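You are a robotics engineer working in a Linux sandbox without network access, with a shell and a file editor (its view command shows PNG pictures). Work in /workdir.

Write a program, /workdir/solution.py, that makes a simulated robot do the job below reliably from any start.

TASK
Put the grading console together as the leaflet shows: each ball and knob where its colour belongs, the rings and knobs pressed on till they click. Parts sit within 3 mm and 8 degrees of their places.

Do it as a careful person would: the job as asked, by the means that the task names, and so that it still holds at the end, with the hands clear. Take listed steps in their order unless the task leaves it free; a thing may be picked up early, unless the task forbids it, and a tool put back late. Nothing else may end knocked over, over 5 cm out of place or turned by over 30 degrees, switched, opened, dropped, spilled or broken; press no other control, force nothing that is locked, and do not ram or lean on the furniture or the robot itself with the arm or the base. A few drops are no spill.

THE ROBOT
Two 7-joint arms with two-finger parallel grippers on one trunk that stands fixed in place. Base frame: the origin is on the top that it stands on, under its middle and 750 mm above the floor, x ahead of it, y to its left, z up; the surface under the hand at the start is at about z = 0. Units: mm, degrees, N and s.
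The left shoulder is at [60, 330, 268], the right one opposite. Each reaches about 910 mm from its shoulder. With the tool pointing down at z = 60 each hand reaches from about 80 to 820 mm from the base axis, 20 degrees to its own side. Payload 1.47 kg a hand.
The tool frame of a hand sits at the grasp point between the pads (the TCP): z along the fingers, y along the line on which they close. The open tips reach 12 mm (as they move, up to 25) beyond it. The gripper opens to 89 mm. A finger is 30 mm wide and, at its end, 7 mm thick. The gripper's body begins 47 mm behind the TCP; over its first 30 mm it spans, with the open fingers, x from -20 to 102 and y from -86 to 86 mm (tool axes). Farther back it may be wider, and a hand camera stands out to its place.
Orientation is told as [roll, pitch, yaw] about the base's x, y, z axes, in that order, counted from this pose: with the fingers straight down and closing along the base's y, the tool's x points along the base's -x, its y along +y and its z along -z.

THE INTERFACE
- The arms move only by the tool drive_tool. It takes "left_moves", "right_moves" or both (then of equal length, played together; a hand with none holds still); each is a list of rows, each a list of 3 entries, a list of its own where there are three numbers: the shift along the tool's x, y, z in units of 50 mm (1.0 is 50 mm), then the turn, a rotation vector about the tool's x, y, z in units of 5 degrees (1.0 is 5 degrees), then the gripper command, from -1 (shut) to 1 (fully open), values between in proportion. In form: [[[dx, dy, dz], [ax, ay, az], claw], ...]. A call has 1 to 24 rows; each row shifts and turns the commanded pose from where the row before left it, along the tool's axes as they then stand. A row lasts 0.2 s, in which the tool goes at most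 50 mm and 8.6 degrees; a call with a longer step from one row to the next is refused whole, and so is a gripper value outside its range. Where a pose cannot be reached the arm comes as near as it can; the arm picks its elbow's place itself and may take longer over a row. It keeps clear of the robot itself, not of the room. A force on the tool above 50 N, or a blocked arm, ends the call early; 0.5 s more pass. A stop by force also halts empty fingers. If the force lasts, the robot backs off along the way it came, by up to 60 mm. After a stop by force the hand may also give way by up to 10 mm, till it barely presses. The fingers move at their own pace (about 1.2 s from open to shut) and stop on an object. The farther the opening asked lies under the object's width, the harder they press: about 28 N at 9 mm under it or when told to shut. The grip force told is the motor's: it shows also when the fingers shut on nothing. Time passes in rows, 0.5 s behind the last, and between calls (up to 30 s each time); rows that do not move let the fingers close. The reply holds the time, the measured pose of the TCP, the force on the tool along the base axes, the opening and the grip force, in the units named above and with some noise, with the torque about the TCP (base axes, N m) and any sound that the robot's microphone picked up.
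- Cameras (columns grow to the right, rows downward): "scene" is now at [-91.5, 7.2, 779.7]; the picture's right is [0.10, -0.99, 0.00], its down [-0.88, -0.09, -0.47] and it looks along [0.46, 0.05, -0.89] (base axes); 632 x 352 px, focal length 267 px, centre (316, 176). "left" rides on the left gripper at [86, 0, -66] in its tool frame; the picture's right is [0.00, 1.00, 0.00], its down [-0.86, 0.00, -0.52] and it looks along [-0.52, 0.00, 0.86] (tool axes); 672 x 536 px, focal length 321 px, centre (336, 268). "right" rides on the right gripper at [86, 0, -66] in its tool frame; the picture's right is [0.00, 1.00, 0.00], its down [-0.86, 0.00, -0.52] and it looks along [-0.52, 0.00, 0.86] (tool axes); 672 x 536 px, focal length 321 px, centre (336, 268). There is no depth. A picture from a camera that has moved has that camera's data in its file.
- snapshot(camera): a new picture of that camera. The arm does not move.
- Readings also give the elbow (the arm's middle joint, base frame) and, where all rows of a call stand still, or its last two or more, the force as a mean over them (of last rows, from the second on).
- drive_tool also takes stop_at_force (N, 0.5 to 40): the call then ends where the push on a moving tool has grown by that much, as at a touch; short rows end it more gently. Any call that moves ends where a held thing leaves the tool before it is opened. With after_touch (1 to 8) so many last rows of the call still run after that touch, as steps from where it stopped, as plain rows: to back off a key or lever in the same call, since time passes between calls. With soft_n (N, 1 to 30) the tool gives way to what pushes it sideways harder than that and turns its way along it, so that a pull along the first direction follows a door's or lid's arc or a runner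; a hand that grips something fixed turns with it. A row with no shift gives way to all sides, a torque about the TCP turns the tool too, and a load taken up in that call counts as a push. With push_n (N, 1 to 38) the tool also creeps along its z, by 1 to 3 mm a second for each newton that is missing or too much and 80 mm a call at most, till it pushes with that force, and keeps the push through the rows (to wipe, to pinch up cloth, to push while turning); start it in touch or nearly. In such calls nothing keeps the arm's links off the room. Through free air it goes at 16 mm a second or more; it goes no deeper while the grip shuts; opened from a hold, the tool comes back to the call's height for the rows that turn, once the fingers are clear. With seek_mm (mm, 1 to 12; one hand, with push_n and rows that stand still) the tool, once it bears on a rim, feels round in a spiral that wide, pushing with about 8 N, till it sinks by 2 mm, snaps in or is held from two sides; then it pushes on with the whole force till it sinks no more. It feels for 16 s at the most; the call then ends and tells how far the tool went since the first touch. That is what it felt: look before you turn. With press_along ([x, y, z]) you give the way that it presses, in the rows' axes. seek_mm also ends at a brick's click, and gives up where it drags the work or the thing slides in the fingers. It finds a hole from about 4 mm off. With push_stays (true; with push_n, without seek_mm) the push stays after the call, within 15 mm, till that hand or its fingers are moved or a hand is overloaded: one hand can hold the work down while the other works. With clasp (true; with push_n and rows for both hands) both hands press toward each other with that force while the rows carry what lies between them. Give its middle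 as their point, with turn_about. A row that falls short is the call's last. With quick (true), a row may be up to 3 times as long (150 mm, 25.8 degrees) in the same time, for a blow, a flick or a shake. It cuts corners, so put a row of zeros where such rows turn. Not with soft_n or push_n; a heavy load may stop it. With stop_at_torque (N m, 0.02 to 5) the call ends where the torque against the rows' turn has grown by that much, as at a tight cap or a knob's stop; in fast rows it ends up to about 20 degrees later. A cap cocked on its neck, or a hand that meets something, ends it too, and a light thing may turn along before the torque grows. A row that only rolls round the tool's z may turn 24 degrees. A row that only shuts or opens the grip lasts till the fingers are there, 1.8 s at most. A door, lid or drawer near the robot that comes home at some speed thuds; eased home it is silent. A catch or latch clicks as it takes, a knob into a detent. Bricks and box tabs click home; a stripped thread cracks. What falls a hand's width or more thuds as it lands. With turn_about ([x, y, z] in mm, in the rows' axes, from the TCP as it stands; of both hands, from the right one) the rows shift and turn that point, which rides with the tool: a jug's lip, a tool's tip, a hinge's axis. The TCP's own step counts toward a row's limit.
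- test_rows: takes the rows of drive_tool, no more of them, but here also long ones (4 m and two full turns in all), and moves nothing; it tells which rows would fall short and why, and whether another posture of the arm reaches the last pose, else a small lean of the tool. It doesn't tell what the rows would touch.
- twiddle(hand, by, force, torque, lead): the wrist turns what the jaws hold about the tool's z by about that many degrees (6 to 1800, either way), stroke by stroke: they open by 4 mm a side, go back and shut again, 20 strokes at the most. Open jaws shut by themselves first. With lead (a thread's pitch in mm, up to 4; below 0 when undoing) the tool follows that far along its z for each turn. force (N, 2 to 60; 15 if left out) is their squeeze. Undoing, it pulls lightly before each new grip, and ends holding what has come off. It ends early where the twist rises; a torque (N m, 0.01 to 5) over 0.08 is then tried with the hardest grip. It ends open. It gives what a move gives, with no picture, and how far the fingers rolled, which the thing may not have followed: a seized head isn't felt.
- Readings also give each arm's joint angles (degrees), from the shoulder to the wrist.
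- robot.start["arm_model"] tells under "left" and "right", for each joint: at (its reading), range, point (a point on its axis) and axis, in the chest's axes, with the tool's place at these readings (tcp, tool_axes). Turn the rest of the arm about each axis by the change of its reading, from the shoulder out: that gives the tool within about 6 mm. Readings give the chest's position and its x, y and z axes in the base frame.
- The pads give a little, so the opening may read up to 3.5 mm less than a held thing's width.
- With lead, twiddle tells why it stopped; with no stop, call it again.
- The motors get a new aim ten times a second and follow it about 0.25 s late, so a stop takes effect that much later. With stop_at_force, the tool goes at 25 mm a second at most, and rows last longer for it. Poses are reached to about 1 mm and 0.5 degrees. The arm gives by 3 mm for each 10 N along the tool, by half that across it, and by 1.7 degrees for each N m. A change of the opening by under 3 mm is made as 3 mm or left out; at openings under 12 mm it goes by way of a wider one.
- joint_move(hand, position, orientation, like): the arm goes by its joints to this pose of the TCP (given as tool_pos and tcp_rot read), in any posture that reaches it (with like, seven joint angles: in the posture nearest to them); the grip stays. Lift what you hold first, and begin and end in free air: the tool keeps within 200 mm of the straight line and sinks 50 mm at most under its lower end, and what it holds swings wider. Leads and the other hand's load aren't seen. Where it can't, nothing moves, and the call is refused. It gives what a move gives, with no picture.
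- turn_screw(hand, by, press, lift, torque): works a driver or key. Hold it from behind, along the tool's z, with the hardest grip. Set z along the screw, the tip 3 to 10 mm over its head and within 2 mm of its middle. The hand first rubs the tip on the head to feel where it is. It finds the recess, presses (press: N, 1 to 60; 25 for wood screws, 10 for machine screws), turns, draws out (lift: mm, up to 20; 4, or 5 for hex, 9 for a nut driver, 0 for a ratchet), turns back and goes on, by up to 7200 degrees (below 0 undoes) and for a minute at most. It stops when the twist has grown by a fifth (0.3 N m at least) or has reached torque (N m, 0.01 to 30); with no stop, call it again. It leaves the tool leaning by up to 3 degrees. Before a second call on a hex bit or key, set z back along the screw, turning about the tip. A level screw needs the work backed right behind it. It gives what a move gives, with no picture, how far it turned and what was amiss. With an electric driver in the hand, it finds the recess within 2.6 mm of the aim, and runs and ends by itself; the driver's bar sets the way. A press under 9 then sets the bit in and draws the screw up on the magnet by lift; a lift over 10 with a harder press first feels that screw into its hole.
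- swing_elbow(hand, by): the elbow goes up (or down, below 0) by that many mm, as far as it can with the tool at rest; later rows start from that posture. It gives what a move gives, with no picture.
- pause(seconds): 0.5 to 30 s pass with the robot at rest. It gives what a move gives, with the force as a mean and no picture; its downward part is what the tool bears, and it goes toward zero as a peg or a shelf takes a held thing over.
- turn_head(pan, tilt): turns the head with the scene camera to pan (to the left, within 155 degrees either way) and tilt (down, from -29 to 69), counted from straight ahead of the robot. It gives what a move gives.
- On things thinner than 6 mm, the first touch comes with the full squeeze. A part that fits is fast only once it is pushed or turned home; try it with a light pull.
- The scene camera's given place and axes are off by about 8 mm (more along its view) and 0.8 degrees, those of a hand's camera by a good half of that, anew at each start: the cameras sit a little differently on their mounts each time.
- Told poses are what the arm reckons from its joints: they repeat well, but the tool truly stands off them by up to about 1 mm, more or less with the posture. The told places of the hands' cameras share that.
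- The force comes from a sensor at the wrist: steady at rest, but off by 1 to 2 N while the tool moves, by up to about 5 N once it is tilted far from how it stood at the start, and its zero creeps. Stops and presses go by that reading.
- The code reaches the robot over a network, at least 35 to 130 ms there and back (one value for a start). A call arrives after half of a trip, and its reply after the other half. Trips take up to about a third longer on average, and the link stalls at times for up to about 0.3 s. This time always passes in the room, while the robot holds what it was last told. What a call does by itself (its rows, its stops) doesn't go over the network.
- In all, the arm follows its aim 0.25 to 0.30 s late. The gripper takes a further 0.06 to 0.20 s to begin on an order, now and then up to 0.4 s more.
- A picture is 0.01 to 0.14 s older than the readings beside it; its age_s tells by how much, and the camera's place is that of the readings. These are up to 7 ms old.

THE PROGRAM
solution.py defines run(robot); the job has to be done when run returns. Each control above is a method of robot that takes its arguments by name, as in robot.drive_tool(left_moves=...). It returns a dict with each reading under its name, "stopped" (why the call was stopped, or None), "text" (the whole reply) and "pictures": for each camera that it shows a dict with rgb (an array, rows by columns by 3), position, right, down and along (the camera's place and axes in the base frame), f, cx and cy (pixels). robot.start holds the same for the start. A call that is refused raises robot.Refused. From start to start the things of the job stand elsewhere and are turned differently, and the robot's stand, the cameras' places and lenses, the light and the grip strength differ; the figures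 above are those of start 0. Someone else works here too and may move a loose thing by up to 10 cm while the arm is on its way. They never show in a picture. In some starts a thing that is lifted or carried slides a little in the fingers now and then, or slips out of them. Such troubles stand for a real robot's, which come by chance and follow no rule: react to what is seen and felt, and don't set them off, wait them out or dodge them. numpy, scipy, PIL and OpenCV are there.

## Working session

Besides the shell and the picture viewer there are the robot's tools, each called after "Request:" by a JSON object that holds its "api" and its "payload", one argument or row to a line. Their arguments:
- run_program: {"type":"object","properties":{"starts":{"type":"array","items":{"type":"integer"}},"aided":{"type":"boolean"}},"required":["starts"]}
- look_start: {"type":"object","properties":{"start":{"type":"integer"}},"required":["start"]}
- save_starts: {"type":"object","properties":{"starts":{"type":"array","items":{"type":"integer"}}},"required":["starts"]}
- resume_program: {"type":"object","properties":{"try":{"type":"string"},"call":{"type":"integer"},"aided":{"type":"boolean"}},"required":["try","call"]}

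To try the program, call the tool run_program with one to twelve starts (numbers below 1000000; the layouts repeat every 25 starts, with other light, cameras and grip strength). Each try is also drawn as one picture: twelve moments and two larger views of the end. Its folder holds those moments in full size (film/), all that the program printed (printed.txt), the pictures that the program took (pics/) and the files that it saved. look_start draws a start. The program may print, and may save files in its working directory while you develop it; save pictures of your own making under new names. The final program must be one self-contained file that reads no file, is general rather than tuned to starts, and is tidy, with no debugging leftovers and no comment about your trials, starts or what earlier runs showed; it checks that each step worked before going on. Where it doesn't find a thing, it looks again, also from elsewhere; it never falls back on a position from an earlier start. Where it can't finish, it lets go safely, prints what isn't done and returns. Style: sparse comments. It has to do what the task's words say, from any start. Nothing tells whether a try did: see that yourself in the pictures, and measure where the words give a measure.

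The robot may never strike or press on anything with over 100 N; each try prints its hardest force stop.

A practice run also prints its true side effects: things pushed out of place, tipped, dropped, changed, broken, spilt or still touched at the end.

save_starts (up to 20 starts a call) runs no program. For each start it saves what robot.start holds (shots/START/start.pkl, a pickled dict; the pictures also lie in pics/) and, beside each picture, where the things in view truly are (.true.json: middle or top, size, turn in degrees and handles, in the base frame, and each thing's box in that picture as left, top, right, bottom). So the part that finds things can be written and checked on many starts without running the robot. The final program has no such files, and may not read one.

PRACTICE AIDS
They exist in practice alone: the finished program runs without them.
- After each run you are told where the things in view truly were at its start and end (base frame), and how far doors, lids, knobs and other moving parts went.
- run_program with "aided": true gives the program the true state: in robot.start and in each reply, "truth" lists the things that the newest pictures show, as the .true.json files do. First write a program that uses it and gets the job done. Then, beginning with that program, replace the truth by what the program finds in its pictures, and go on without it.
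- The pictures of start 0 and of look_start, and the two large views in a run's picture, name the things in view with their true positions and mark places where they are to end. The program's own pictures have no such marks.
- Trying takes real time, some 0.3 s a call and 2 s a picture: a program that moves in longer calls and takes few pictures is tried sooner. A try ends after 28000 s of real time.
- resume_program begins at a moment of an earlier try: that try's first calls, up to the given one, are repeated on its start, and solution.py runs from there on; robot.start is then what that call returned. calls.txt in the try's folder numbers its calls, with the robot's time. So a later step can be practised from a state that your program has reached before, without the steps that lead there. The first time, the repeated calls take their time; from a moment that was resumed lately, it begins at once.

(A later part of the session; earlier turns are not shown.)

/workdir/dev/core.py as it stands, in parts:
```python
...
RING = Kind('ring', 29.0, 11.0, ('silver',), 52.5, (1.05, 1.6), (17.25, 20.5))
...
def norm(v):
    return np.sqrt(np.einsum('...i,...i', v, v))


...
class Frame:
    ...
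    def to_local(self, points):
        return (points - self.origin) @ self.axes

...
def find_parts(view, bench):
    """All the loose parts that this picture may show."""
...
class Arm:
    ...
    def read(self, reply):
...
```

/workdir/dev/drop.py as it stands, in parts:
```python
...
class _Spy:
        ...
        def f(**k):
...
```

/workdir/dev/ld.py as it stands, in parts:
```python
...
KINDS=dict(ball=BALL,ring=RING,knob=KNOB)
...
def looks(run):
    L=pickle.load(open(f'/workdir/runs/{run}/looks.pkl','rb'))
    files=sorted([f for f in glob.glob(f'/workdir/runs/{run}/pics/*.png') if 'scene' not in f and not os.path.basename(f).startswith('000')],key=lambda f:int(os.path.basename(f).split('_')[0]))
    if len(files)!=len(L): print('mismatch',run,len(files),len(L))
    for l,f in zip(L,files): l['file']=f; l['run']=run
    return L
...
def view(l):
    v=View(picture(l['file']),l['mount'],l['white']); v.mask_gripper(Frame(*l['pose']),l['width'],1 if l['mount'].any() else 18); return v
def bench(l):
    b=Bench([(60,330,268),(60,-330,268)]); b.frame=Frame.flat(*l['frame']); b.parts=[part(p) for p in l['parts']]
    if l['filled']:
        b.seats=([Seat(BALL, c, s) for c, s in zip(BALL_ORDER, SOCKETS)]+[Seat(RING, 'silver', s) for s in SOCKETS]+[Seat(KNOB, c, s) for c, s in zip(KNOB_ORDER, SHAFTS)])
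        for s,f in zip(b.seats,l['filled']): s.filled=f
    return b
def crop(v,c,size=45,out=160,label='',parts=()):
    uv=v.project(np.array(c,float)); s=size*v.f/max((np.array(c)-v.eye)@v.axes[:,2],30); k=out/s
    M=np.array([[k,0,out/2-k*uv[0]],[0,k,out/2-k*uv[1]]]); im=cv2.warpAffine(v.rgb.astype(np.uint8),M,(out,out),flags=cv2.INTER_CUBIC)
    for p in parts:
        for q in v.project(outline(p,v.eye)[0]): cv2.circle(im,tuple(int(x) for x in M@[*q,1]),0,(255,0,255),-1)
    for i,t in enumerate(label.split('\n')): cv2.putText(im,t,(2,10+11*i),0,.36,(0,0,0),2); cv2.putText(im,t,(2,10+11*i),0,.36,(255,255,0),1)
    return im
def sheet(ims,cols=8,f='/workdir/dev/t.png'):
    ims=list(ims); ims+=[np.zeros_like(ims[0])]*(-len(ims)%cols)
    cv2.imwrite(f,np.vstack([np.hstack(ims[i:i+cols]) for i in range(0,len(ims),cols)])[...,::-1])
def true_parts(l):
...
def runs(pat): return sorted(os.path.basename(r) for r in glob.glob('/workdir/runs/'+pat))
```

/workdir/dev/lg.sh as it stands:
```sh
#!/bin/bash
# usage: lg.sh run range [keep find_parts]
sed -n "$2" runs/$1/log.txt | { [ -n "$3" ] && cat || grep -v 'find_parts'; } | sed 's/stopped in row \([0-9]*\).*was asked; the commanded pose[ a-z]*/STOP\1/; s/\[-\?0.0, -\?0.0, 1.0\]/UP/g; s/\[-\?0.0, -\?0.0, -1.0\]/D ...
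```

Request:
{"api": "run_program", "payload": {
  "starts": [403,408,409,415,417,423,419,410,414,421],
  "aided": true
}}

```text
start 403: the program ran to its end; ended at 1031 s after 552 calls; force stops 0; side effects: none; picture: runs/013_start403/film.png
truly, at the start (base frame, mm): blue trackball middle [363.0, 291.0, 31.0], turned -103.0 degrees; grey trackball middle [202.0, 411.0, 31.0], turned -59.0 degrees; orange trackball middle [312.0, 409.0, 31.0], turned -65.0 degrees; trackball ring middle [131.0, -162.0, 6.0], turned -139.0 degrees; trackball ring middle [414.0, -283.0, 12.0], turned 22.0 degrees; trackball ring middle [464.0, -188.0, 17.0], turned 120.0 degrees; red encoder knob middle [242.0, 143.0, 21.0], turned -28.0 degrees; green encoder knob middle [506.0, 378.0, 21.0], turned 20.0 degrees; blue encoder knob middle [340.0, -257.0, 21.0], turned -114.0 degrees; yellow encoder knob middle [129.0, -37.0, 10.0], turned 138.0 degrees; white encoder knob middle [177.0, -34.0, 10.0], turned -63.0 degrees; grading console leaflet middle [616.0, 80.0, 144.0], turned -90.0 degrees; grading console body middle [360.0, 80.0, 36.0], turned -90.0 degrees; grading console kit board middle [455.0, 80.0, 8.0], turned -90.0 degrees
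truly, at the end (base frame, mm): blue trackball middle [330.0, 188.0, 45.0], turned -92.0 degrees; grey trackball middle [330.0, 80.0, 45.0], turned 77.0 degrees; orange trackball middle [330.0, -28.0, 45.0], turned -132.0 degrees; trackball ring middle [330.0, -28.0, 53.0], turned -137.0 degrees; trackball ring middle [330.0, 188.0, 53.0], turned -67.0 degrees; trackball ring middle [330.0, 80.0, 53.0], turned -134.0 degrees; red encoder knob middle [403.0, 208.0, 60.0], turned 16.0 degrees; green encoder knob middle [403.0, 144.0, 60.0], turned -34.0 degrees; blue encoder knob middle [403.0, 80.0, 60.0], turned -70.0 degrees; yellow encoder knob middle [403.0, 16.0, 60.0], turned 108.0 degrees; white encoder knob middle [403.0, -48.0, 60.0], turned 116.0 degrees
[87] silver ring at y = 108 on the console: it slipped out of the fingers
[118] silver ring at y = 0 on the console: it slipped out of the fingers
[133] silver ring at y = 0 on the console: it did not slide onto its seat
[139] silver ring at y = 0 on the console: it did not slide onto its seat
[181] silver ring at y = -108 on the console: it slipped out of the fingers
[212] red knob at y = 128 on the console: it slipped out of the fingers
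[243] red knob at y = 128 on the console: the fingers did not close on it
[294] green knob at y = 64 on the console: it slipped out of the fingers
[306] green knob at y = 64 on the console: it is not where it was
[319] green knob at y = 64 on the console: it is not where it was
[331] green knob at y = 64 on the console: it is not where it was
[346] green knob at y = 64 on the console: it is not where it was
[359] green knob at y = 64 on the console: it is not where it was
[374] green knob at y = 64 on the console: it is not where it was
[388] green knob at y = 64 on the console: it is not where it was
[403] green knob at y = 64 on the console: it is not where it was
[416] green knob at y = 64 on the console: there is no room to grasp it
[418] green knob at y = 64 on the console: there is no room to grasp it
[483] green knob at y = 64 on the console: there is no room to grasp it
[485] green knob at y = 64 on the console: there is no room to grasp it
[487] green knob at y = 64 on the console: there is no room to grasp it
[489] green knob at y = 64 on the console: there is no room to grasp it
[519] green knob at y = 64 on the console: joint_move was refused: it found no way there; nothing moved
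[520] green knob at y = 64 on the console: joint_move was refused: it found no way there; nothing moved
[520] green knob at y = 64 on the console: joint_move was refused: it found no way there; nothing moved
[549] The console is put together.
calls 549 looks 132 seeks 0 real 2680 cpu 225

start 408: the program ran to its end; ended at 858 s after 507 calls; force stops 0; side effects: none; picture: runs/013_start408/film.png
truly, at the start (base frame, mm): blue trackball middle [317.0, 120.0, 31.0], turned -52.0 degrees; grey trackball middle [293.0, 10.0, 31.0], turned -31.0 degrees; orange trackball middle [93.0, -68.0, 31.0], turned 15.0 degrees; trackball ring middle [505.0, -470.0, 17.0], turned 138.0 degrees; trackball ring middle [701.0, -371.0, 17.0], turned -131.0 degrees; trackball ring middle [576.0, -553.0, 6.0], turned -169.0 degrees; red encoder knob middle [476.0, -80.0, 21.0], turned -95.0 degrees; green encoder knob middle [131.0, -114.0, 21.0], turned -75.0 degrees; blue encoder knob middle [466.0, -517.0, 10.0], turned -132.0 degrees; yellow encoder knob middle [438.0, -414.0, 21.0], turned -90.0 degrees; white encoder knob middle [424.0, -462.0, 10.0], turned 83.0 degrees; grading console leaflet middle [591.0, -3.0, 144.0], turned -45.0 degrees; grading console kit board middle [477.0, -117.0, 8.0], turned -45.0 degrees; grading console body middle [410.0, -184.0, 36.0], turned -45.0 degrees
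truly, at the end (base frame, mm): blue trackball middle [313.0, -129.0, 45.0], turned -7.0 degrees; grey trackball middle [389.0, -205.0, 45.0], turned -37.0 degrees; orange trackball middle [466.0, -282.0, 45.0], turned 156.0 degrees; trackball ring middle [389.0, -205.0, 53.0], turned 115.0 degrees; trackball ring middle [313.0, -129.0, 53.0], turned -101.0 degrees; trackball ring middle [465.0, -281.0, 53.0], turned -15.0 degrees; red encoder knob middle [350.0, -63.0, 60.0], turned -61.0 degrees; green encoder knob middle [395.0, -108.0, 60.0], turned 1.0 degrees; blue encoder knob middle [441.0, -153.0, 60.0], turned -173.0 degrees; yellow encoder knob middle [486.0, -199.0, 60.0], turned -62.0 degrees; white encoder knob middle [531.0, -244.0, 60.0], turned 80.0 degrees
[87] silver ring at y = 108 on the console: it slipped out of the fingers
[120] silver ring at y = 0 on the console: it did not slide onto its seat
[125] silver ring at y = 0 on the console: it did not slide onto its seat
[141] silver ring at y = 0 on the console: the fingers did not close on it
[155] silver ring at y = 0 on the console: it did not slide onto its seat
[161] silver ring at y = 0 on the console: it did not slide onto its seat
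[182] silver ring at y = 0 on the console: it did not slide onto its seat
[188] silver ring at y = 0 on the console: it did not slide onto its seat
[209] silver ring at y = 0 on the console: it did not slide onto its seat
[215] silver ring at y = 0 on the console: it did not slide onto its seat
[236] silver ring at y = 0 on the console: it did not slide onto its seat
[242] silver ring at y = 0 on the console: it did not slide onto its seat
[264] silver ring at y = -108 on the console: it slipped out of the fingers
[275] silver ring at y = -108 on the console: it slipped out of the fingers
[288] silver ring at y = -108 on the console: it did not slide onto its seat
[294] silver ring at y = -108 on the console: it did not slide onto its seat
[330] red knob at y = 128 on the console: it slipped out of the fingers
[387] green knob at y = 64 on the console: it slipped out of the fingers
[421] blue knob at y = 0 on the console: it slipped out of the fingers
[507] The console is put together.
calls 507 looks 94 seeks 1 real 2299 cpu 151

start 409: the program ran to its end; ended at 778 s after 432 calls; force stops 0; side effects: none; picture: runs/013_start409/film.png
truly, at the start (base frame, mm): blue trackball middle [207.0, 290.0, 31.0], turned 9.0 degrees; grey trackball middle [361.0, 407.0, 31.0], turned 162.0 degrees; orange trackball middle [201.0, 402.0, 31.0], turned 102.0 degrees; trackball ring middle [143.0, -190.0, 6.0], turned -82.0 degrees; trackball ring middle [280.0, -277.0, 12.0], turned -31.0 degrees; trackball ring middle [354.0, -163.0, 17.0], turned -157.0 degrees; red encoder knob middle [248.0, 172.0, 21.0], turned 102.0 degrees; green encoder knob middle [393.0, 306.0, 21.0], turned 147.0 degrees; blue encoder knob middle [386.0, -228.0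, 21.0], turned -65.0 degrees; yellow encoder knob middle [167.0, 13.0, 10.0], turned 71.0 degrees; white encoder knob middle [242.0, -106.0, 21.0], turned -25.0 degrees; grading console body middle [360.0, 80.0, 36.0], turned -90.0 degrees; grading console leaflet middle [616.0, 80.0, 144.0], turned -90.0 degrees; grading console kit board middle [455.0, 80.0, 8.0], turned -90.0 degrees
truly, at the end (base frame, mm): blue trackball middle [330.0, 188.0, 45.0], turned 26.0 degrees; grey trackball middle [330.0, 80.0, 45.0], turned 102.0 degrees; orange trackball middle [330.0, -28.0, 45.0], turned -103.0 degrees; trackball ring middle [330.0, 80.0, 53.0], turned 39.0 degrees; trackball ring middle [330.0, 188.0, 53.0], turned -92.0 degrees; trackball ring middle [330.0, -28.0, 53.0], turned 41.0 degrees; red encoder knob middle [403.0, 208.0, 60.0], turned 95.0 degrees; green encoder knob middle [403.0, 144.0, 60.0], turned -25.0 degrees; blue encoder knob middle [403.0, 80.0, 60.0], turned 108.0 degrees; yellow encoder knob middle [403.0, 16.0, 60.0], turned 9.0 degrees; white encoder knob middle [403.0, -48.0, 60.0], turned 4.0 degrees
[87] silver ring at y = 108 on the console: it slipped out of the fingers
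[147] silver ring at y = -108 on the console: it slipped out of the fingers
[179] red knob at y = 128 on the console: it slipped out of the fingers
[215] green knob at y = 64 on the console: it slipped out of the fingers
[289] blue knob at y = 0 on the console: it slipped out of the fingers
[343] yellow knob at y = -64 on the console: it slipped out of the fingers
[394] white knob at y = -128 on the console: the fingers did not close on it
[397] white knob at y = -128 on the console: it is not where it was
[407] white knob at y = -128 on the console: it slipped out of the fingers
[432] The console is put together.
calls 432 looks 90 seeks 0 real 2064 cpu 155

start 415: the program ran to its end; ended at 927 s after 487 calls; force stops 0; side effects: none; picture: runs/013_start415/film.png
truly, at the start (base frame, mm): blue trackball middle [230.0, 257.0, 31.0], turned -157.0 degrees; grey trackball middle [294.0, 317.0, 31.0], turned -161.0 degrees; orange trackball middle [491.0, 310.0, 31.0], turned 9.0 degrees; trackball ring middle [173.0, -147.0, 12.0], turned -92.0 degrees; trackball ring middle [356.0, -376.0, 13.0], turned -23.0 degrees; trackball ring middle [452.0, -337.0, 17.0], turned 127.0 degrees; red encoder knob middle [287.0, -336.0, 21.0], turned 170.0 degrees; green encoder knob middle [447.0, 210.0, 21.0], turned -17.0 degrees; blue encoder knob middle [158.0, 62.0, 10.0], turned 124.0 degrees; yellow encoder knob middle [231.0, -248.0, 21.0], turned -117.0 degrees; white encoder knob middle [180.0, 1.0, 10.0], turned 23.0 degrees; grading console leaflet middle [616.0, -20.0, 144.0], turned -90.0 degrees; grading console body middle [360.0, -20.0, 36.0], turned -90.0 degrees; grading console kit board middle [455.0, -20.0, 8.0], turned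 -90.0 degrees
truly, at the end (base frame, mm): blue trackball middle [330.0, 89.0, 45.0], turned -143.0 degrees; grey trackball middle [330.0, -20.0, 45.0], turned 138.0 degrees; orange trackball middle [330.0, -128.0, 45.0], turned -36.0 degrees; trackball ring middle [330.0, -128.0, 53.0], turned -106.0 degrees; trackball ring middle [330.0, 88.0, 53.0], turned 51.0 degrees; trackball ring middle [330.0, -20.0, 53.0], turned 143.0 degrees; red encoder knob middle [403.0, 108.0, 60.0], turned -51.0 degrees; green encoder knob middle [403.0, 44.0, 60.0], turned 7.0 degrees; blue encoder knob middle [403.0, -20.0, 60.0], turned -64.0 degrees; yellow encoder knob middle [403.0, -84.0, 60.0], turned -77.0 degrees; white encoder knob middle [403.0, -148.0, 60.0], turned -165.0 degrees
[87] silver ring at y = 108 on the console: it slipped out of the fingers
[117] silver ring at y = 0 on the console: it slipped out of the fingers
[194] red knob at y = 128 on the console: it slipped out of the fingers
[227] green knob at y = 64 on the console: it slipped out of the fingers
[284] blue knob at y = 0 on the console: it slipped out of the fingers
[300] blue knob at y = 0 on the console: joint_move was refused: it found no way there; nothing moved
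[340] yellow knob at y = -64 on the console: it slipped out of the fingers
[374] white knob at y = -128 on the console: it slipped out of the fingers
[378] white knob at y = -128 on the console: it is not where it was
[408] white knob at y = -128 on the console: it is not where it was
[453] white knob at y = -128 on the console: joint_move was refused: it found no way there; nothing moved
[453] white knob at y = -128 on the console: joint_move was refused: it found no way there; nothing moved
[484] The console is put together.
calls 484 looks 109 seeks 0 real 2423 cpu 219

start 417: the program ran to its end; ended at 1003 s after 556 calls; force stops 0; side effects: none; picture: runs/013_start417/film.png
truly, at the start (base frame, mm): blue trackball middle [319.0, 189.0, 31.0], turned -2.0 degrees; grey trackball middle [454.0, 291.0, 31.0], turned 178.0 degrees; orange trackball middle [197.0, 160.0, 31.0], turned -166.0 degrees; trackball ring middle [227.0, -296.0, 17.0], turned -122.0 degrees; trackball ring middle [170.0, -122.0, 11.0], turned 162.0 degrees; trackball ring middle [368.0, -337.0, 17.0], turned 73.0 degrees; red encoder knob middle [230.0, -372.0, 10.0], turned -4.0 degrees; green encoder knob middle [313.0, 254.0, 21.0], turned -85.0 degrees; blue encoder knob middle [161.0, -223.0, 10.0], turned 168.0 degrees; yellow encoder knob middle [238.0, -100.0, 21.0], turned 42.0 degrees; white encoder knob middle [179.0, 8.0, 10.0], turned -64.0 degrees; grading console body middle [360.0, -20.0, 36.0], turned -90.0 degrees; grading console kit board middle [455.0, -20.0, 8.0], turned -90.0 degrees; grading console leaflet middle [616.0, -20.0, 144.0], turned -90.0 degrees
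truly, at the end (base frame, mm): blue trackball middle [330.0, 88.0, 45.0], turned -116.0 degrees; grey trackball middle [330.0, -20.0, 45.0], turned -95.0 degrees; orange trackball middle [330.0, -127.0, 45.0], turned -156.0 degrees; trackball ring middle [330.0, -20.0, 53.0], turned -15.0 degrees; trackball ring middle [330.0, 88.0, 53.0], turned 146.0 degrees; trackball ring middle [330.0, -128.0, 53.0], turned -46.0 degrees; red encoder knob middle [403.0, 108.0, 60.0], turned 111.0 degrees; green encoder knob middle [403.0, 44.0, 60.0], turned -70.0 degrees; blue encoder knob middle [403.0, -20.0, 60.0], turned 107.0 degrees; yellow encoder knob middle [403.0, -84.0, 60.0], turned 25.0 degrees; white encoder knob middle [403.0, -148.0, 60.0], turned 117.0 degrees
[87] silver ring at y = 108 on the console: it slipped out of the fingers
[116] silver ring at y = 0 on the console: it slipped out of the fingers
[129] silver ring at y = 0 on the console: it did not slide onto its seat
[138] silver ring at y = 0 on the console: it did not slide onto its seat
[159] silver ring at y = 0 on the console: it did not slide onto its seat
[165] silver ring at y = 0 on the console: it did not slide onto its seat
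[186] silver ring at y = 0 on the console: it did not slide onto its seat
[192] silver ring at y = 0 on the console: it did not slide onto its seat
[213] silver ring at y = 0 on the console: it did not slide onto its seat
[219] silver ring at y = 0 on the console: it did not slide onto its seat
[240] silver ring at y = 0 on the console: it did not slide onto its seat
[246] silver ring at y = 0 on the console: it did not slide onto its seat
[269] silver ring at y = -108 on the console: it slipped out of the fingers
[302] red knob at y = 128 on the console: it slipped out of the fingers
[336] green knob at y = 64 on the console: it slipped out of the fingers
[352] green knob at y = 64 on the console: joint_move was refused: it found no way there; nothing moved
[352] green knob at y = 64 on the console: joint_move was refused: it found no way there; nothing moved
[352] green knob at y = 64 on the console: joint_move was refused: it found no way there; nothing moved
[352] green knob at y = 64 on the console: joint_move was refused: it found no way there; nothing moved
[353] green knob at y = 64 on the console: joint_move was refused: it found no way there; nothing moved
[353] green knob at y = 64 on the console: joint_move was refused: it found no way there; nothing moved
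[353] green knob at y = 64 on the console: joint_move was refused: it found no way there; nothing moved
[353] green knob at y = 64 on the console: joint_move was refused: it found no way there; nothing moved
[354] green knob at y = 64 on the console: it slipped out of the fingers
[371] green knob at y = 64 on the console: joint_move was refused: it found no way there; nothing moved
[387] blue knob at y = 0 on the console: it slipped out of the fingers
[464] yellow knob at y = -64 on the console: it slipped out of the fingers
[547] The console is put together.
calls 547 looks 109 seeks 1 real 2615 cpu 197

start 423: the program ran to its end; ended at 1185 s after 665 calls; force stops 0; side effects: none; picture: runs/013_start423/film.png
truly, at the start (base frame, mm): blue trackball middle [346.0, 190.0, 31.0], turned 42.0 degrees; grey trackball middle [435.0, 310.0, 31.0], turned 1.0 degrees; orange trackball middle [277.0, 294.0, 31.0], turned -179.0 degrees; trackball ring middle [364.0, -253.0, 17.0], turned 173.0 degrees; trackball ring middle [227.0, -380.0, 12.0], turned 88.0 degrees; trackball ring middle [58.0, -140.0, 6.0], turned 61.0 degrees; red encoder knob middle [181.0, -177.0, 10.0], turned 45.0 degrees; green encoder knob middle [223.0, 171.0, 21.0], turned 93.0 degrees; blue encoder knob middle [136.0, 25.0, 10.0], turned -34.0 degrees; yellow encoder knob middle [156.0, -110.0, 10.0], turned -95.0 degrees; white encoder knob middle [196.0, -43.0, 21.0], turned -89.0 degrees; grading console body middle [360.0, -20.0, 36.0], turned -90.0 degrees; grading console leaflet middle [616.0, -20.0, 144.0], turned -90.0 degrees; grading console kit board middle [455.0, -20.0, 8.0], turned -90.0 degrees
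truly, at the end (base frame, mm): blue trackball middle [331.0, 88.0, 45.0], turned -82.0 degrees; grey trackball middle [330.0, -20.0, 45.0], turned 85.0 degrees; orange trackball middle [331.0, -128.0, 45.0], turned 172.0 degrees; trackball ring middle [330.0, -128.0, 53.0], turned -95.0 degrees; trackball ring middle [330.0, -20.0, 53.0], turned 173.0 degrees; trackball ring middle [330.0, 88.0, 53.0], turned 15.0 degrees; red encoder knob middle [403.0, 108.0, 60.0], turned -5.0 degrees; green encoder knob middle [403.0, 44.0, 60.0], turned 42.0 degrees; blue encoder knob middle [403.0, -20.0, 60.0], turned -8.0 degrees; yellow encoder knob middle [403.0, -84.0, 60.0], turned -68.0 degrees; white encoder knob middle [403.0, -148.0, 60.0], turned -102.0 degrees
ilver ring at y = 0 on the console: it did not slide onto its seat
[157] silver ring at y = 0 on the console: it did not slide onto its seat
[163] silver ring at y = 0 on the console: it did not slide onto its seat
[184] silver ring at y = 0 on the console: it did not slide onto its seat
[208] silver ring at y = 0 on the console: it did not slide onto its seat
[231] silver ring at y = 0 on the console: it did not slide onto its seat
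[249] silver ring at y = 0 on the console: the hand was stopped on its way up
[254] silver ring at y = 0 on the console: it is not on its seat
[266] silver ring at y = 0 on the console: it did not slide onto its seat
[272] silver ring at y = 0 on the console: it did not slide onto its seat
[314] red knob at y = 128 on the console: the fingers did not close on it
[325] red knob at y = 128 on the console: it slipped out of the fingers
[341] red knob at y = 128 on the console: joint_move was refused: it found no way there; nothing moved
[341] red knob at y = 128 on the console: joint_move was refused: it found no way there; nothing moved
[341] red knob at y = 128 on the console: joint_move was refused: it found no way there; nothing moved
[341] red knob at y = 128 on the console: joint_move was refused: it found no way there; nothing moved
[341] red knob at y = 128 on the console: joint_move was refused: it found no way there; nothing moved
[341] red knob at y = 128 on the console: joint_move was refused: it found no way there; nothing moved
[341] red knob at y = 128 on the console: joint_move was refused: it found no way there; nothing moved
[402] green knob at y = 64 on the console: it slipped out of the fingers
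[456] blue knob at y = 0 on the console: it slipped out of the fingers
[488] yellow knob at y = -64 on the console: it slipped out of the fingers
[540] yellow knob at y = -64 on the console: joint_move was refused: it found no way there; nothing moved
[540] yellow knob at y = -64 on the console: joint_move was refused: it found no way there; nothing moved
[540] yellow knob at y = -64 on the console: joint_move was refused: it found no way there; nothing moved
[541] yellow knob at y = -64 on the console: joint_move was refused: it found no way there; nothing moved
[556] yellow knob at y = -64 on the console: joint_move was refused: it found no way there; nothing moved
[601] white knob at y = -128 on the console: it slipped out of the fingers
[653] The console is put together.
calls 653 looks 139 seeks 1 real 2998 cpu 268

start 419: the program ran to its end; ended at 1083 s after 522 calls; force stops 0; side effects: none; picture: runs/013_start419/film.png
truly, at the start (base frame, mm): blue trackball middle [329.0, 189.0, 31.0], turned 14.0 degrees; grey trackball middle [259.0, 197.0, 31.0], turned -46.0 degrees; orange trackball middle [260.0, 308.0, 31.0], turned -124.0 degrees; trackball ring middle [210.0, -357.0, 15.0], turned -46.0 degrees; trackball ring middle [406.0, -369.0, 14.0], turned 145.0 degrees; trackball ring middle [126.0, -222.0, 6.0], turned -134.0 degrees; red encoder knob middle [132.0, 2.0, 10.0], turned -45.0 degrees; green encoder knob middle [488.0, 40.0, 21.0], turned 107.0 degrees; blue encoder knob middle [238.0, -216.0, 21.0], turned -69.0 degrees; yellow encoder knob middle [404.0, -230.0, 21.0], turned 1.0 degrees; white encoder knob middle [139.0, -124.0, 10.0], turned -103.0 degrees; grading console body middle [360.0, -20.0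, 36.0], turned -90.0 degrees; grading console leaflet middle [616.0, -20.0, 144.0], turned -90.0 degrees; grading console kit board middle [455.0, -20.0, 8.0], turned -90.0 degrees
truly, at the end (base frame, mm): blue trackball middle [330.0, 89.0, 45.0], turned -7.0 degrees; grey trackball middle [330.0, -20.0, 45.0], turned -78.0 degrees; orange trackball middle [331.0, -128.0, 45.0], turned 146.0 degrees; trackball ring middle [330.0, -20.0, 53.0], turned 117.0 degrees; trackball ring middle [330.0, 88.0, 53.0], turned 82.0 degrees; trackball ring middle [332.0, -55.0, 61.0], turned -43.0 degrees; red encoder knob middle [403.0, 108.0, 60.0], turned -98.0 degrees; green encoder knob middle [403.0, 44.0, 60.0], turned 102.0 degrees; blue encoder knob middle [403.0, -20.0, 60.0], turned 114.0 degrees; yellow encoder knob middle [403.0, -84.0, 60.0], turned -109.0 degrees; white encoder knob middle [403.0, -148.0, 60.0], turned -164.0 degrees
[108] silver ring at y = 0 on the console: it slipped out of the fingers
[157] silver ring at y = -108 on the console: it slipped out of the fingers
[218] silver ring at y = -108 on the console: it is nowhere to be seen
[229] red knob at y = 128 on the console: it slipped out of the fingers
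[232] red knob at y = 128 on the console: it is not where it was
[247] red knob at y = 128 on the console: joint_move was refused: it found no way there; nothing moved
[285] green knob at y = 64 on the console: it slipped out of the fingers
[317] blue knob at y = 0 on the console: it slipped out of the fingers
[453] silver ring at y = -108 on the console: it is nowhere to be seen
[520] silver ring at y = -108 on the console: it is nowhere to be seen
[521] Not done: silver ring at y = -108 on the console
calls 521 looks 140 seeks 0 real 2776 cpu 286

start 410: the program ran to its end; ended at 1284 s after 755 calls; force stops 0; side effects: none; picture: runs/013_start410/film.png
truly, at the start (base frame, mm): blue trackball middle [279.0, 243.0, 31.0], turned 78.0 degrees; grey trackball middle [274.0, 355.0, 31.0], turned 9.0 degrees; orange trackball middle [436.0, 337.0, 31.0], turned -63.0 degrees; trackball ring middle [54.0, -201.0, 6.0], turned -13.0 degrees; trackball ring middle [377.0, -325.0, 13.0], turned -38.0 degrees; trackball ring middle [394.0, -235.0, 17.0], turned -90.0 degrees; red encoder knob middle [126.0, -8.0, 10.0], turned 50.0 degrees; green encoder knob middle [173.0, 211.0, 21.0], turned -2.0 degrees; blue encoder knob middle [182.0, -146.0, 21.0], turned -143.0 degrees; yellow encoder knob middle [404.0, -170.0, 21.0], turned -18.0 degrees; white encoder knob middle [325.0, -186.0, 21.0], turned 1.0 degrees; grading console leaflet middle [566.0, 30.0, 144.0], turned -90.0 degrees; grading console body middle [310.0, 30.0, 36.0], turned -90.0 degrees; grading console kit board middle [405.0, 30.0, 8.0], turned -90.0 degrees
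truly, at the end (base frame, mm): blue trackball middle [280.0, 138.0, 45.0], turned -164.0 degrees; grey trackball middle [280.0, 30.0, 45.0], turned -36.0 degrees; orange trackball middle [280.0, -78.0, 45.0], turned -121.0 degrees; trackball ring middle [280.0, -78.0, 53.0], turned 142.0 degrees; trackball ring middle [280.0, 138.0, 53.0], turned 37.0 degrees; trackball ring middle [280.0, 30.0, 53.0], turned 163.0 degrees; red encoder knob middle [353.0, 158.0, 60.0], turned 2.0 degrees; green encoder knob middle [353.0, 94.0, 60.0], turned -61.0 degrees; blue encoder knob middle [353.0, 30.0, 60.0], turned -134.0 degrees; yellow encoder knob middle [353.0, -34.0, 60.0], turned 24.0 degrees; white encoder knob middle [353.0, -98.0, 60.0], turned 41.0 degrees
[87] silver ring at y = 108 on the console: it slipped out of the fingers
[117] silver ring at y = 0 on the console: it slipped out of the fingers
[132] silver ring at y = 0 on the console: it did not slide onto its seat
[149] silver ring at y = 0 on the console: the hand met something on its way down
[163] silver ring at y = 0 on the console: it did not slide onto its seat
[187] silver ring at y = 0 on the console: it did not slide onto its seat
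[211] silver ring at y = 0 on the console: it did not slide onto its seat
[235] silver ring at y = 0 on the console: it did not slide onto its seat
[247] silver ring at y = 0 on the console: it is not on its seat
[259] silver ring at y = 0 on the console: it did not slide onto its seat
[282] silver ring at y = 0 on the console: it did not slide onto its seat
[290] silver ring at y = 0 on the console: it did not slide onto its seat
[330] red knob at y = 128 on the console: it slipped out of the fingers
[385] green knob at y = 64 on the console: it slipped out of the fingers
[641] yellow knob at y = -64 on the console: it slipped out of the fingers
[673] white knob at y = -128 on the console: it slipped out of the fingers
[731] blue knob at y = 0 on the console: it slipped out of the fingers
[755] The console is put together.
calls 755 looks 150 seeks 0 real 3393 cpu 265

start 414: the program ran to its end; ended at 1554 s after 761 calls; force stops 0; side effects: none; picture: runs/013_start414/film.png
truly, at the start (base frame, mm): blue trackball middle [317.0, 275.0, 31.0], turned 72.0 degrees; grey trackball middle [451.0, 309.0, 31.0], turned -120.0 degrees; orange trackball middle [166.0, 309.0, 31.0], turned -137.0 degrees; trackball ring middle [280.0, -227.0, 17.0], turned -26.0 degrees; trackball ring middle [207.0, -324.0, 13.0], turned 41.0 degrees; trackball ring middle [127.0, -64.0, 12.0], turned 101.0 degrees; red encoder knob middle [131.0, -171.0, 10.0], turned 122.0 degrees; green encoder knob middle [442.0, 60.0, 21.0], turned 13.0 degrees; blue encoder knob middle [317.0, -292.0, 21.0], turned 10.0 degrees; yellow encoder knob middle [121.0, 58.0, 10.0], turned -4.0 degrees; white encoder knob middle [182.0, 122.0, 21.0], turned 167.0 degrees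; grading console leaflet middle [566.0, 30.0, 144.0], turned -90.0 degrees; grading console body middle [310.0, 30.0, 36.0], turned -90.0 degrees; grading console kit board middle [405.0, 30.0, 8.0], turned -90.0 degrees
truly, at the end (base frame, mm): blue trackball middle [280.0, 138.0, 45.0], turned -123.0 degrees; grey trackball middle [280.0, 30.0, 45.0], turned -164.0 degrees; orange trackball middle [280.0, -78.0, 45.0], turned 49.0 degrees; trackball ring middle [278.0, -18.0, 53.0], turned -14.0 degrees; trackball ring middle [272.0, -23.0, 64.0], turned -94.0 degrees; trackball ring middle [280.0, 138.0, 53.0], turned -76.0 degrees; red encoder knob middle [353.0, 158.0, 60.0], turned 172.0 degrees; green encoder knob middle [353.0, 94.0, 60.0], turned 13.0 degrees; blue encoder knob middle [353.0, 30.0, 60.0], turned 55.0 degrees; yellow encoder knob middle [353.0, -34.0, 60.0], turned -155.0 degrees; white encoder knob middle [265.0, -2.0, 79.0], turned 138.0 degrees; grading console body middle [310.0, 30.0, 36.0], turned -90.0 degrees; grading console kit board middle [405.0, 30.0, 8.0], turned -90.0 degrees
[67] orange ball at y = -108 on the console: the hand met something on its way down
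[91] silver ring at y = 108 on the console: it slipped out of the fingers
[121] silver ring at y = 0 on the console: it slipped out of the fingers
[193] silver ring at y = 0 on the console: it is nowhere to be seen
[203] silver ring at y = -108 on the console: it is not where it was
[211] silver ring at y = -108 on the console: it is not where it was
[217] silver ring at y = -108 on the console: it is not where it was
[279] silver ring at y = -108 on the console: it is nowhere to be seen
[288] red knob at y = 128 on the console: it slipped out of the fingers
[319] green knob at y = 64 on the console: it slipped out of the fingers
[408] yellow knob at y = -64 on the console: it slipped out of the fingers
[460] white knob at y = -128 on the console: it slipped out of the fingers
[494] white knob at y = -128 on the console: the hand could not be lined up with it
[522] white knob at y = -128 on the console: the hand could not be lined up with it
[544] white knob at y = -128 on the console: the hand could not be lined up with it
[558] white knob at y = -128 on the console: the hand could not be lined up with it
[572] white knob at y = -128 on the console: the hand could not be lined up with it
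[586] white knob at y = -128 on the console: the hand could not be lined up with it
[600] white knob at y = -128 on the console: the hand could not be lined up with it
[614] white knob at y = -128 on the console: the hand could not be lined up with it
[628] white knob at y = -128 on the console: the hand could not be lined up with it
[642] white knob at y = -128 on the console: the hand could not be lined up with it
[647] silver ring at y = 0 on the console: it is not where it was
[655] silver ring at y = 0 on the console: it is not where it was
[682] silver ring at y = 0 on the console: it is not where it was
[751] silver ring at y = 0 on the console: it is nowhere to be seen
ABORTED
calls 761 looks 264 seeks 0 real 3834 cpu 536

start 421: the program ran to its end; ended at 1555 s after 726 calls; force stops 0; side effects: grading ring1 is still touched; grading ring2 is still touched; picture: runs/013_start421/film.png
truly, at the start (base frame, mm): blue trackball middle [212.0, 390.0, 31.0], turned -128.0 degrees; grey trackball middle [370.0, 505.0, 31.0], turned 135.0 degrees; orange trackball middle [464.0, 476.0, 31.0], turned -115.0 degrees; trackball ring middle [117.0, -21.0, 6.0], turned 47.0 degrees; trackball ring middle [270.0, -127.0, 17.0], turned 41.0 degrees; trackball ring middle [396.0, -169.0, 14.0], turned 174.0 degrees; red encoder knob middle [131.0, 97.0, 10.0], turned 153.0 degrees; blue encoder knob middle [244.0, 235.0, 21.0], turned -56.0 degrees; yellow encoder knob middle [229.0, 22.0, 21.0], turned 128.0 degrees; white encoder knob middle [471.0, 143.0, 21.0], turned 83.0 degrees; grading console leaflet middle [616.0, 180.0, 144.0], turned -90.0 degrees; grading console kit board middle [455.0, 180.0, 8.0], turned -90.0 degrees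; grading console body middle [360.0, 180.0, 36.0], turned -90.0 degrees
truly, at the end (base frame, mm): blue trackball middle [330.0, 288.0, 45.0], turned 37.0 degrees; grey trackball middle [330.0, 180.0, 45.0], turned 103.0 degrees; orange trackball middle [330.0, 73.0, 45.0], turned -161.0 degrees; trackball ring middle [273.0, 581.0, 33.0], turned -109.0 degrees; trackball ring middle [269.0, 577.0, 23.0], turned 144.0 degrees; trackball ring middle [330.0, 288.0, 53.0], turned -141.0 degrees; red encoder knob middle [403.0, 308.0, 60.0], turned 58.0 degrees; green encoder knob middle [403.0, 244.0, 60.0], turned -108.0 degrees; blue encoder knob middle [357.0, 147.0, 57.0], turned 95.0 degrees; yellow encoder knob middle [403.0, 116.0, 60.0], turned -92.0 degrees; white encoder knob middle [403.0, 52.0, 60.0], turned 76.0 degrees; tripod pan bar middle [131.0, -912.0, 366.0], turned to 0.0 degrees (shut -30.0, open 30.0); grading console body middle [360.0, 180.0, 36.0], turned -90.0 degrees; tripod pan base middle [150.0, -950.0, 310.0], turned to 0.0 degrees (shut -90.0, open 90.0); grading console kit board middle [455.0, 180.0, 8.0], turned -90.0 degrees
truly, parts that move: tripod pan bar turns from -30 (shut) to 30 (open) degrees: 0 at the start, 0 to 0 on the way, 0 at the end; tripod pan base turns from -90 (shut) to 90 (open) degrees: 0 at the start, 0 to 0 on the way, 0 at the end
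[87] silver ring at y = 108 on the console: it slipped out of the fingers
[116] silver ring at y = 0 on the console: it slipped out of the fingers
[135] silver ring at y = 0 on the console: no hand can get there
[135] silver ring at y = 0 on the console: no hand can get there
[135] silver ring at y = 0 on the console: no hand can get there
[135] silver ring at y = 0 on the console: no hand can get there
[135] silver ring at y = 0 on the console: no hand can get there
[135] silver ring at y = 0 on the console: no hand can get there
[135] silver ring at y = 0 on the console: no hand can get there
[135] silver ring at y = 0 on the console: no hand can get there
[135] silver ring at y = 0 on the console: no hand can get there
[135] silver ring at y = 0 on the console: no hand can get there
[138] silver ring at y = -108 on the console: it is not where it was
[196] silver ring at y = -108 on the console: it is nowhere to be seen
[207] red knob at y = 128 on the console: it slipped out of the fingers
[261] green knob at y = 64 on the console: the fingers did not close on it
[272] green knob at y = 64 on the console: it slipped out of the fingers
[328] blue knob at y = 0 on the console: it slipped out of the fingers
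[390] blue knob at y = 0 on the console: it is nowhere to be seen
[399] yellow knob at y = -64 on the console: it slipped out of the fingers
[452] silver ring at y = 0 on the console: the hand was stopped on its way up
[457] silver ring at y = 0 on the console: it is not on its seat
[519] silver ring at y = 0 on the console: it is nowhere to be seen
[578] silver ring at y = -108 on the console: it is nowhere to be seen
[641] blue knob at y = 0 on the console: it is nowhere to be seen
[644] silver ring at y = 0 on the console: it is not where it was
[652] silver ring at y = 0 on the console: it is not where it was
[711] silver ring at y = 0 on the console: the spot to set it down was not free
[716] silver ring at y = 0 on the console: the spot to set it down was not free
[721] silver ring at y = 0 on the console: the spot to set it down was not free
[726] silver ring at y = 0 on the console: the spot to set it down was not free
ABORTED
calls 726 looks 227 seeks 2 real 3782 cpu 458
```

```bash
cd /workdir; cat > dev/drops.py <<'E'
# the true pose of dropped parts, and what was seen, at the first look after each slip
exec(open('/workdir/dev/ld.py').read())
import re
ims=[]
for r in runs(sys.argv[1]):
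    L=looks(r); log=open(f'/workdir/runs/{r}/log.txt').read().split('\n'); call=0
    for i,s in enumerate(log):
        m=re.match(r' (\d+) ',s)
        if m: call=int(m[1])
        if 'slipped' in s and sys.argv[2] in s:
            col=s.split()[1]; K=KINDS[s.split()[2]]
            before=[l for l in L if l['call']<=call][-1]; after=[l for l in L if l['call']>call][:1]
            for l in after:
                b=bench(l); v=view(l); T0=true_parts(before)
                T=[p for p in true_parts(l) if p.kind is K and p.colour==col and not any(q.kind is K and norm(q.centre-p.centre)<2 for q in T0)]
                for p in T[:1]:
                    F=[f for f in find_parts(v,b) if f.kind is K and norm(f.centre-p.centre)<20]
                    loc=b.frame.to_local(p.centre).round().astype(int).tolist()
                    t=f"{r[-3:]} {l['call']} {loc}\nt{p.tilt} "+(f"s{F[0].score:.2f} t{np.degrees(np.arccos(F[0].axis[2])):.0f} e{norm(F[0].centre-p.centre):.0f}" if F else 'MISS')
                    ims.append(crop(v,p.centre,110 if K is RING else 75,160,t,F[:1]))
sheet(ims,8)
E
python3 dev/drops.py '013_*' ring
```

```text
(no output)
```

View /workdir/dev/t.png

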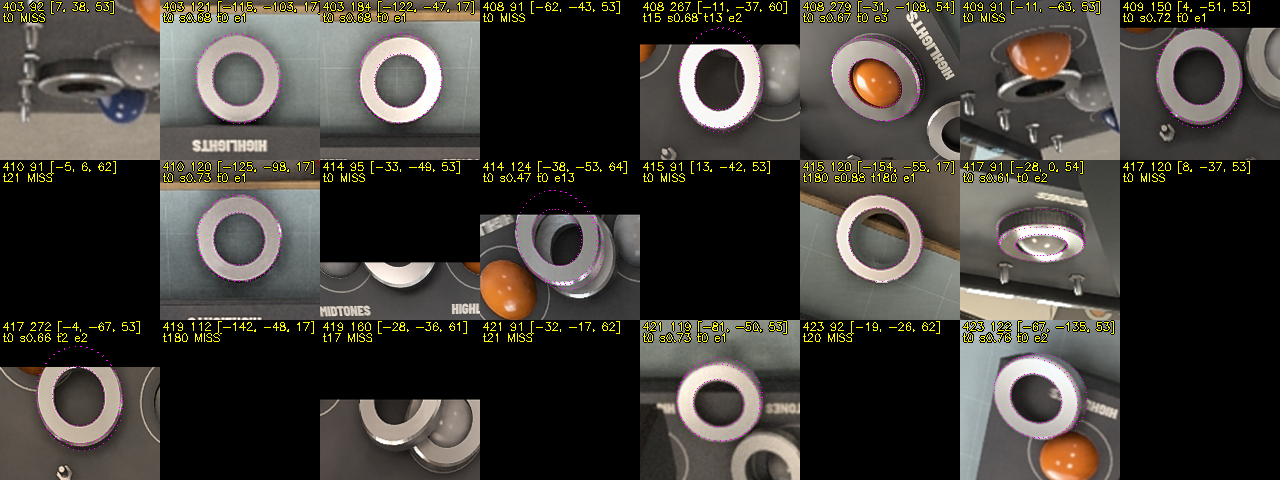

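```bash
cd /workdir; python3 dev/drops.py '013_*' knob
```

```text
(no output)
```

View /workdir/dev/t.png

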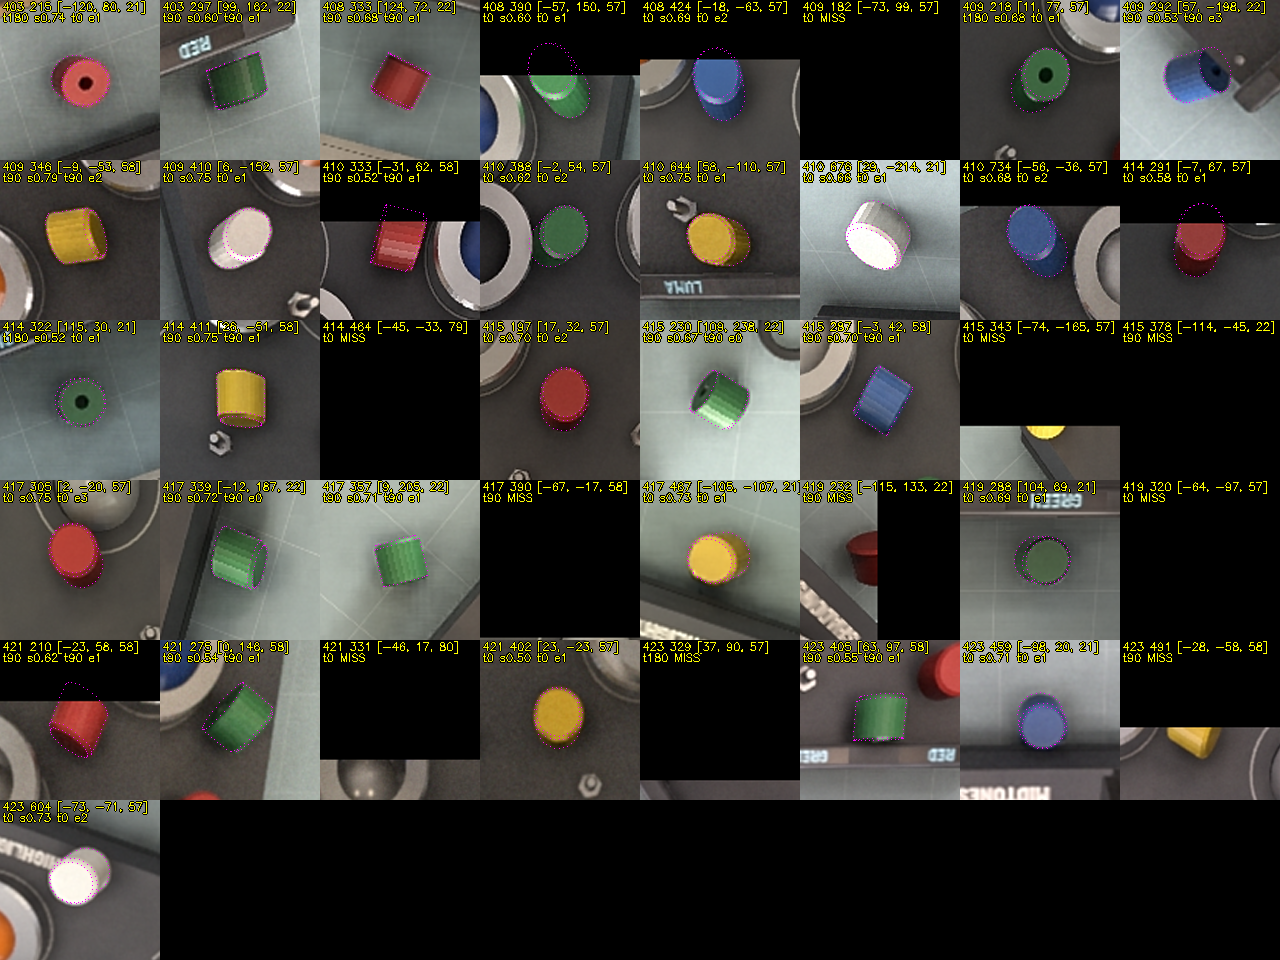

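```bash
cd /workdir; n=$(grep -n 'was refused' runs/013_start417/log.txt | head -1 | cut -d: -f1); dev/lg.sh 013_start417 "$((n-8)),$((n+22))p" "" 180 | grep -v '!!.*refused'; echo; n=$(grep -n 'was refused' runs/013_start423/log.txt | head -1 | cut -d: -f1); dev/lg.sh 013_start423 "$((n-8)),$((n+18))p" "" 180| grep -v '!!.*refused'
```

```text
 347 t626.4 drive l  [346.9,174.9,119.2] [0,0.1,-89.3] F [-0.4,0.9,0.2] w 38.8   
 348 LOOK line_up
 349 t630.6 drive l  [346.1,175.3,84.1] [-0.2,0.1,-89.8] F [-0.5,0.8,0.1] w 38.8   
 350 t633.7 drive l f6 [346.6,174.8,38.6] [0.3,-0.3,-89.8] F [-0.5,0.8,0.2] w 38.8   
 351 t635.1 drive l  [346.6,174.7,38.5] [0.3,-0.3,-89.8] F [-0.4,0.9,0.2] w 21.2   
 352 t636.8 drive l  [346.3,174.6,119.7] [0.3,-0.4,-89.8] F [-0.3,0.7,-0.1] w 21.2   
  PLAN set_down left cost 14.7 [405,368.5,28.2] [-38,-8,0,161,83,62,-150] 35.8 green knob [-7.8,-0,16.6] [1,-0,-0.01] s0.79
  PLAN set_down left cost 15.5 [457,371.1,28.2] [-27,32,0,104,35,97,-153] 35.8 green knob [-7.8,-0,16.6] [1,-0,-0.01] s0.79
  PLAN set_down left cost 16.2 [369.5,210.7,39.2] [-11,-13,0,167,87,60,-150] 35.8 green knob [-7.8,-0,16.6] [1,-0,-0.01] s0.79
  PLAN set_down left cost 17.9 [465.9,208.8,39.2] [3,-5,0,158,122,44,-154] 35.8 green knob [-7.8,-0,16.6] [1,-0,-0.01] s0.79
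  PLAN set_down left cost 19.5 [313.7,211.2,39.2] [-17,-9,0,162,62,72,-153] 35.8 green knob [-7.8,-0,16.6] [1,-0,-0.01] s0.79
 353 t639.6 joint l  [346.2,174.3,145] [0.3,-0.4,-89.8] F [-0.3,0.9,0.4] w 21.2 [28,-22,1,153,1,48,118]  
  PLAN set_down left cost 19.7 [328.5,390.4,28.2] [-53,-1,0,153,51,78,-155] 35.8 green knob [-7.8,-0,16.6] [1,-0,-0.01] s0.79
  PLAN set_down left cost 20.1 [119.9,-150.8,28.2] [72,5,0,146,121,43,-152] 35.8 green knob [-7.8,-0,16.6] [1,-0,-0.01] s0.79
  PLAN set_down left cost 21.2 [377,370.7,28.2] [-31,21,0,121,31,94,-159] 35.8 green knob [-7.8,-0,16.6] [1,-0,-0.01] s0.79
  PLAN set_down left cost 22.7 [463.8,360.9,28.2] [-22,53,30,72,-16,122,-169] 35.8 green knob [-7.8,-0,16.6] [1,-0,-0.01] s0.79
 354 t643.6 joint l  [370.7,190.6,145.3] [0.1,7.3,-128.5] F [-0.5,0.8,0] w 10.0 [21,-20,7,152,-7,46,84] stopped (left hand): the held thing left the tool; the commanded pose is now
!! green knob at y = 64 on the console: it slipped out of the fingers
  PLAN look_at left cost 3.0 [320.2,146.7,220.7] [47,-31,0,149,-20,63,96] 0.0 
 356 t647.1 joint l  [320.1,146.8,220.5] [0,17.8,-140.1] F [-0.7,0.7,0] w 10.0 [45,-31,2,149,-19,63,95]  
 357 LOOK find

    bore_contrast 0.814
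 337 t592.4 drive l  [396.8,72.6,92.1] [0,0.4,-59.7] F [0.1,-0.2,-0.1] w 30.4   
 338 t593.7 drive l f6 [396,73.6,76] [-0.3,0,-60.2] F [0,-0.2,-0.3] w 30.4   
 339 t595.1 drive l  [396,73.6,76] [-0.3,-0.1,-60.2] F [0.1,-0.2,-0.1] w 21.6   
 340 t596.3 drive l  [395.6,73.9,120.9] [-0.2,-0.3,-60.2] F [0.2,-0.3,-0.3] w 21.6   
  PLAN set_down left cost 45.7 [421.5,371.3,27.4] [-36,-5,0,158,84,61,-150] 35.8 red knob [-4.7,0,19.5] UP s0.81
 341 t597.5 joint l  [395.6,73.8,145.8] [-0.2,-0.2,-60.1] F [-0.3,-0.4,-0.3] w 21.6 [34,-3,3,134,0,48,157]  
  PLAN set_down left cost 46.2 [472.1,376.1,27.4] [-32,24,0,118,49,85,-148] 35.8 red knob [-4.7,0,19.5] UP s0.81
  PLAN set_down left cost 47.0 [346.2,393.9,27.4] [-50,1,0,150,53,78,-154] 35.8 red knob [-4.7,0,19.5] UP s0.81
  PLAN set_down left cost 47.1 [387.8,214.3,38.4] [-11,-9,0,163,87,60,-150] 35.8 red knob [-4.7,0,19.5] UP s0.81
  PLAN set_down left cost 48.4 [467.8,214.9,38.4] [-8,4,0,148,88,59,-148] 35.8 red knob [-4.7,0,19.5] UP s0.81
  PLAN set_down left cost 50.6 [313.5,214.7,38.4] [-18,-9,0,162,62,73,-153] 35.8 red knob [-4.7,0,19.5] UP s0.81
  PLAN set_down left cost 52.2 [397.9,374.2,27.4] [-31,24,0,117,32,95,-158] 35.8 red knob [-4.7,0,19.5] UP s0.81
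  PLAN set_down left cost 52.5 [482.8,371.7,27.4] [-20,45,0,81,24,112,-158] 35.8 red knob [-4.7,0,19.5] UP s0.81
 342 t601.1 joint l  [396,73.9,266.2] [-0.2,-0.3,-60.2] F [-0.1,-0.2,-0.4] w 21.6 [34,-10,3,122,1,68,156]  
 343 t608.4 joint l  [483.1,372,239.2] [-0.3,61.9,44.8] F [-0.1,-0.1,-0.3] w 21.6 [-21,37,1,75,26,125,-152]  
 344 t609.4 joint l  [483.3,371.1,120.1] [-0.4,61.9,44.8] F [-0.4,-0.4,-0.2] w 21.6 [-21,45,2,81,23,111,-158]  
 345 LOOK check_grip
    fit_held red knob [-4.7,0,19.5] UP s0.81 -> red knob [-4.7,0.6,20.2] [0.03,0,1] s0.60
```

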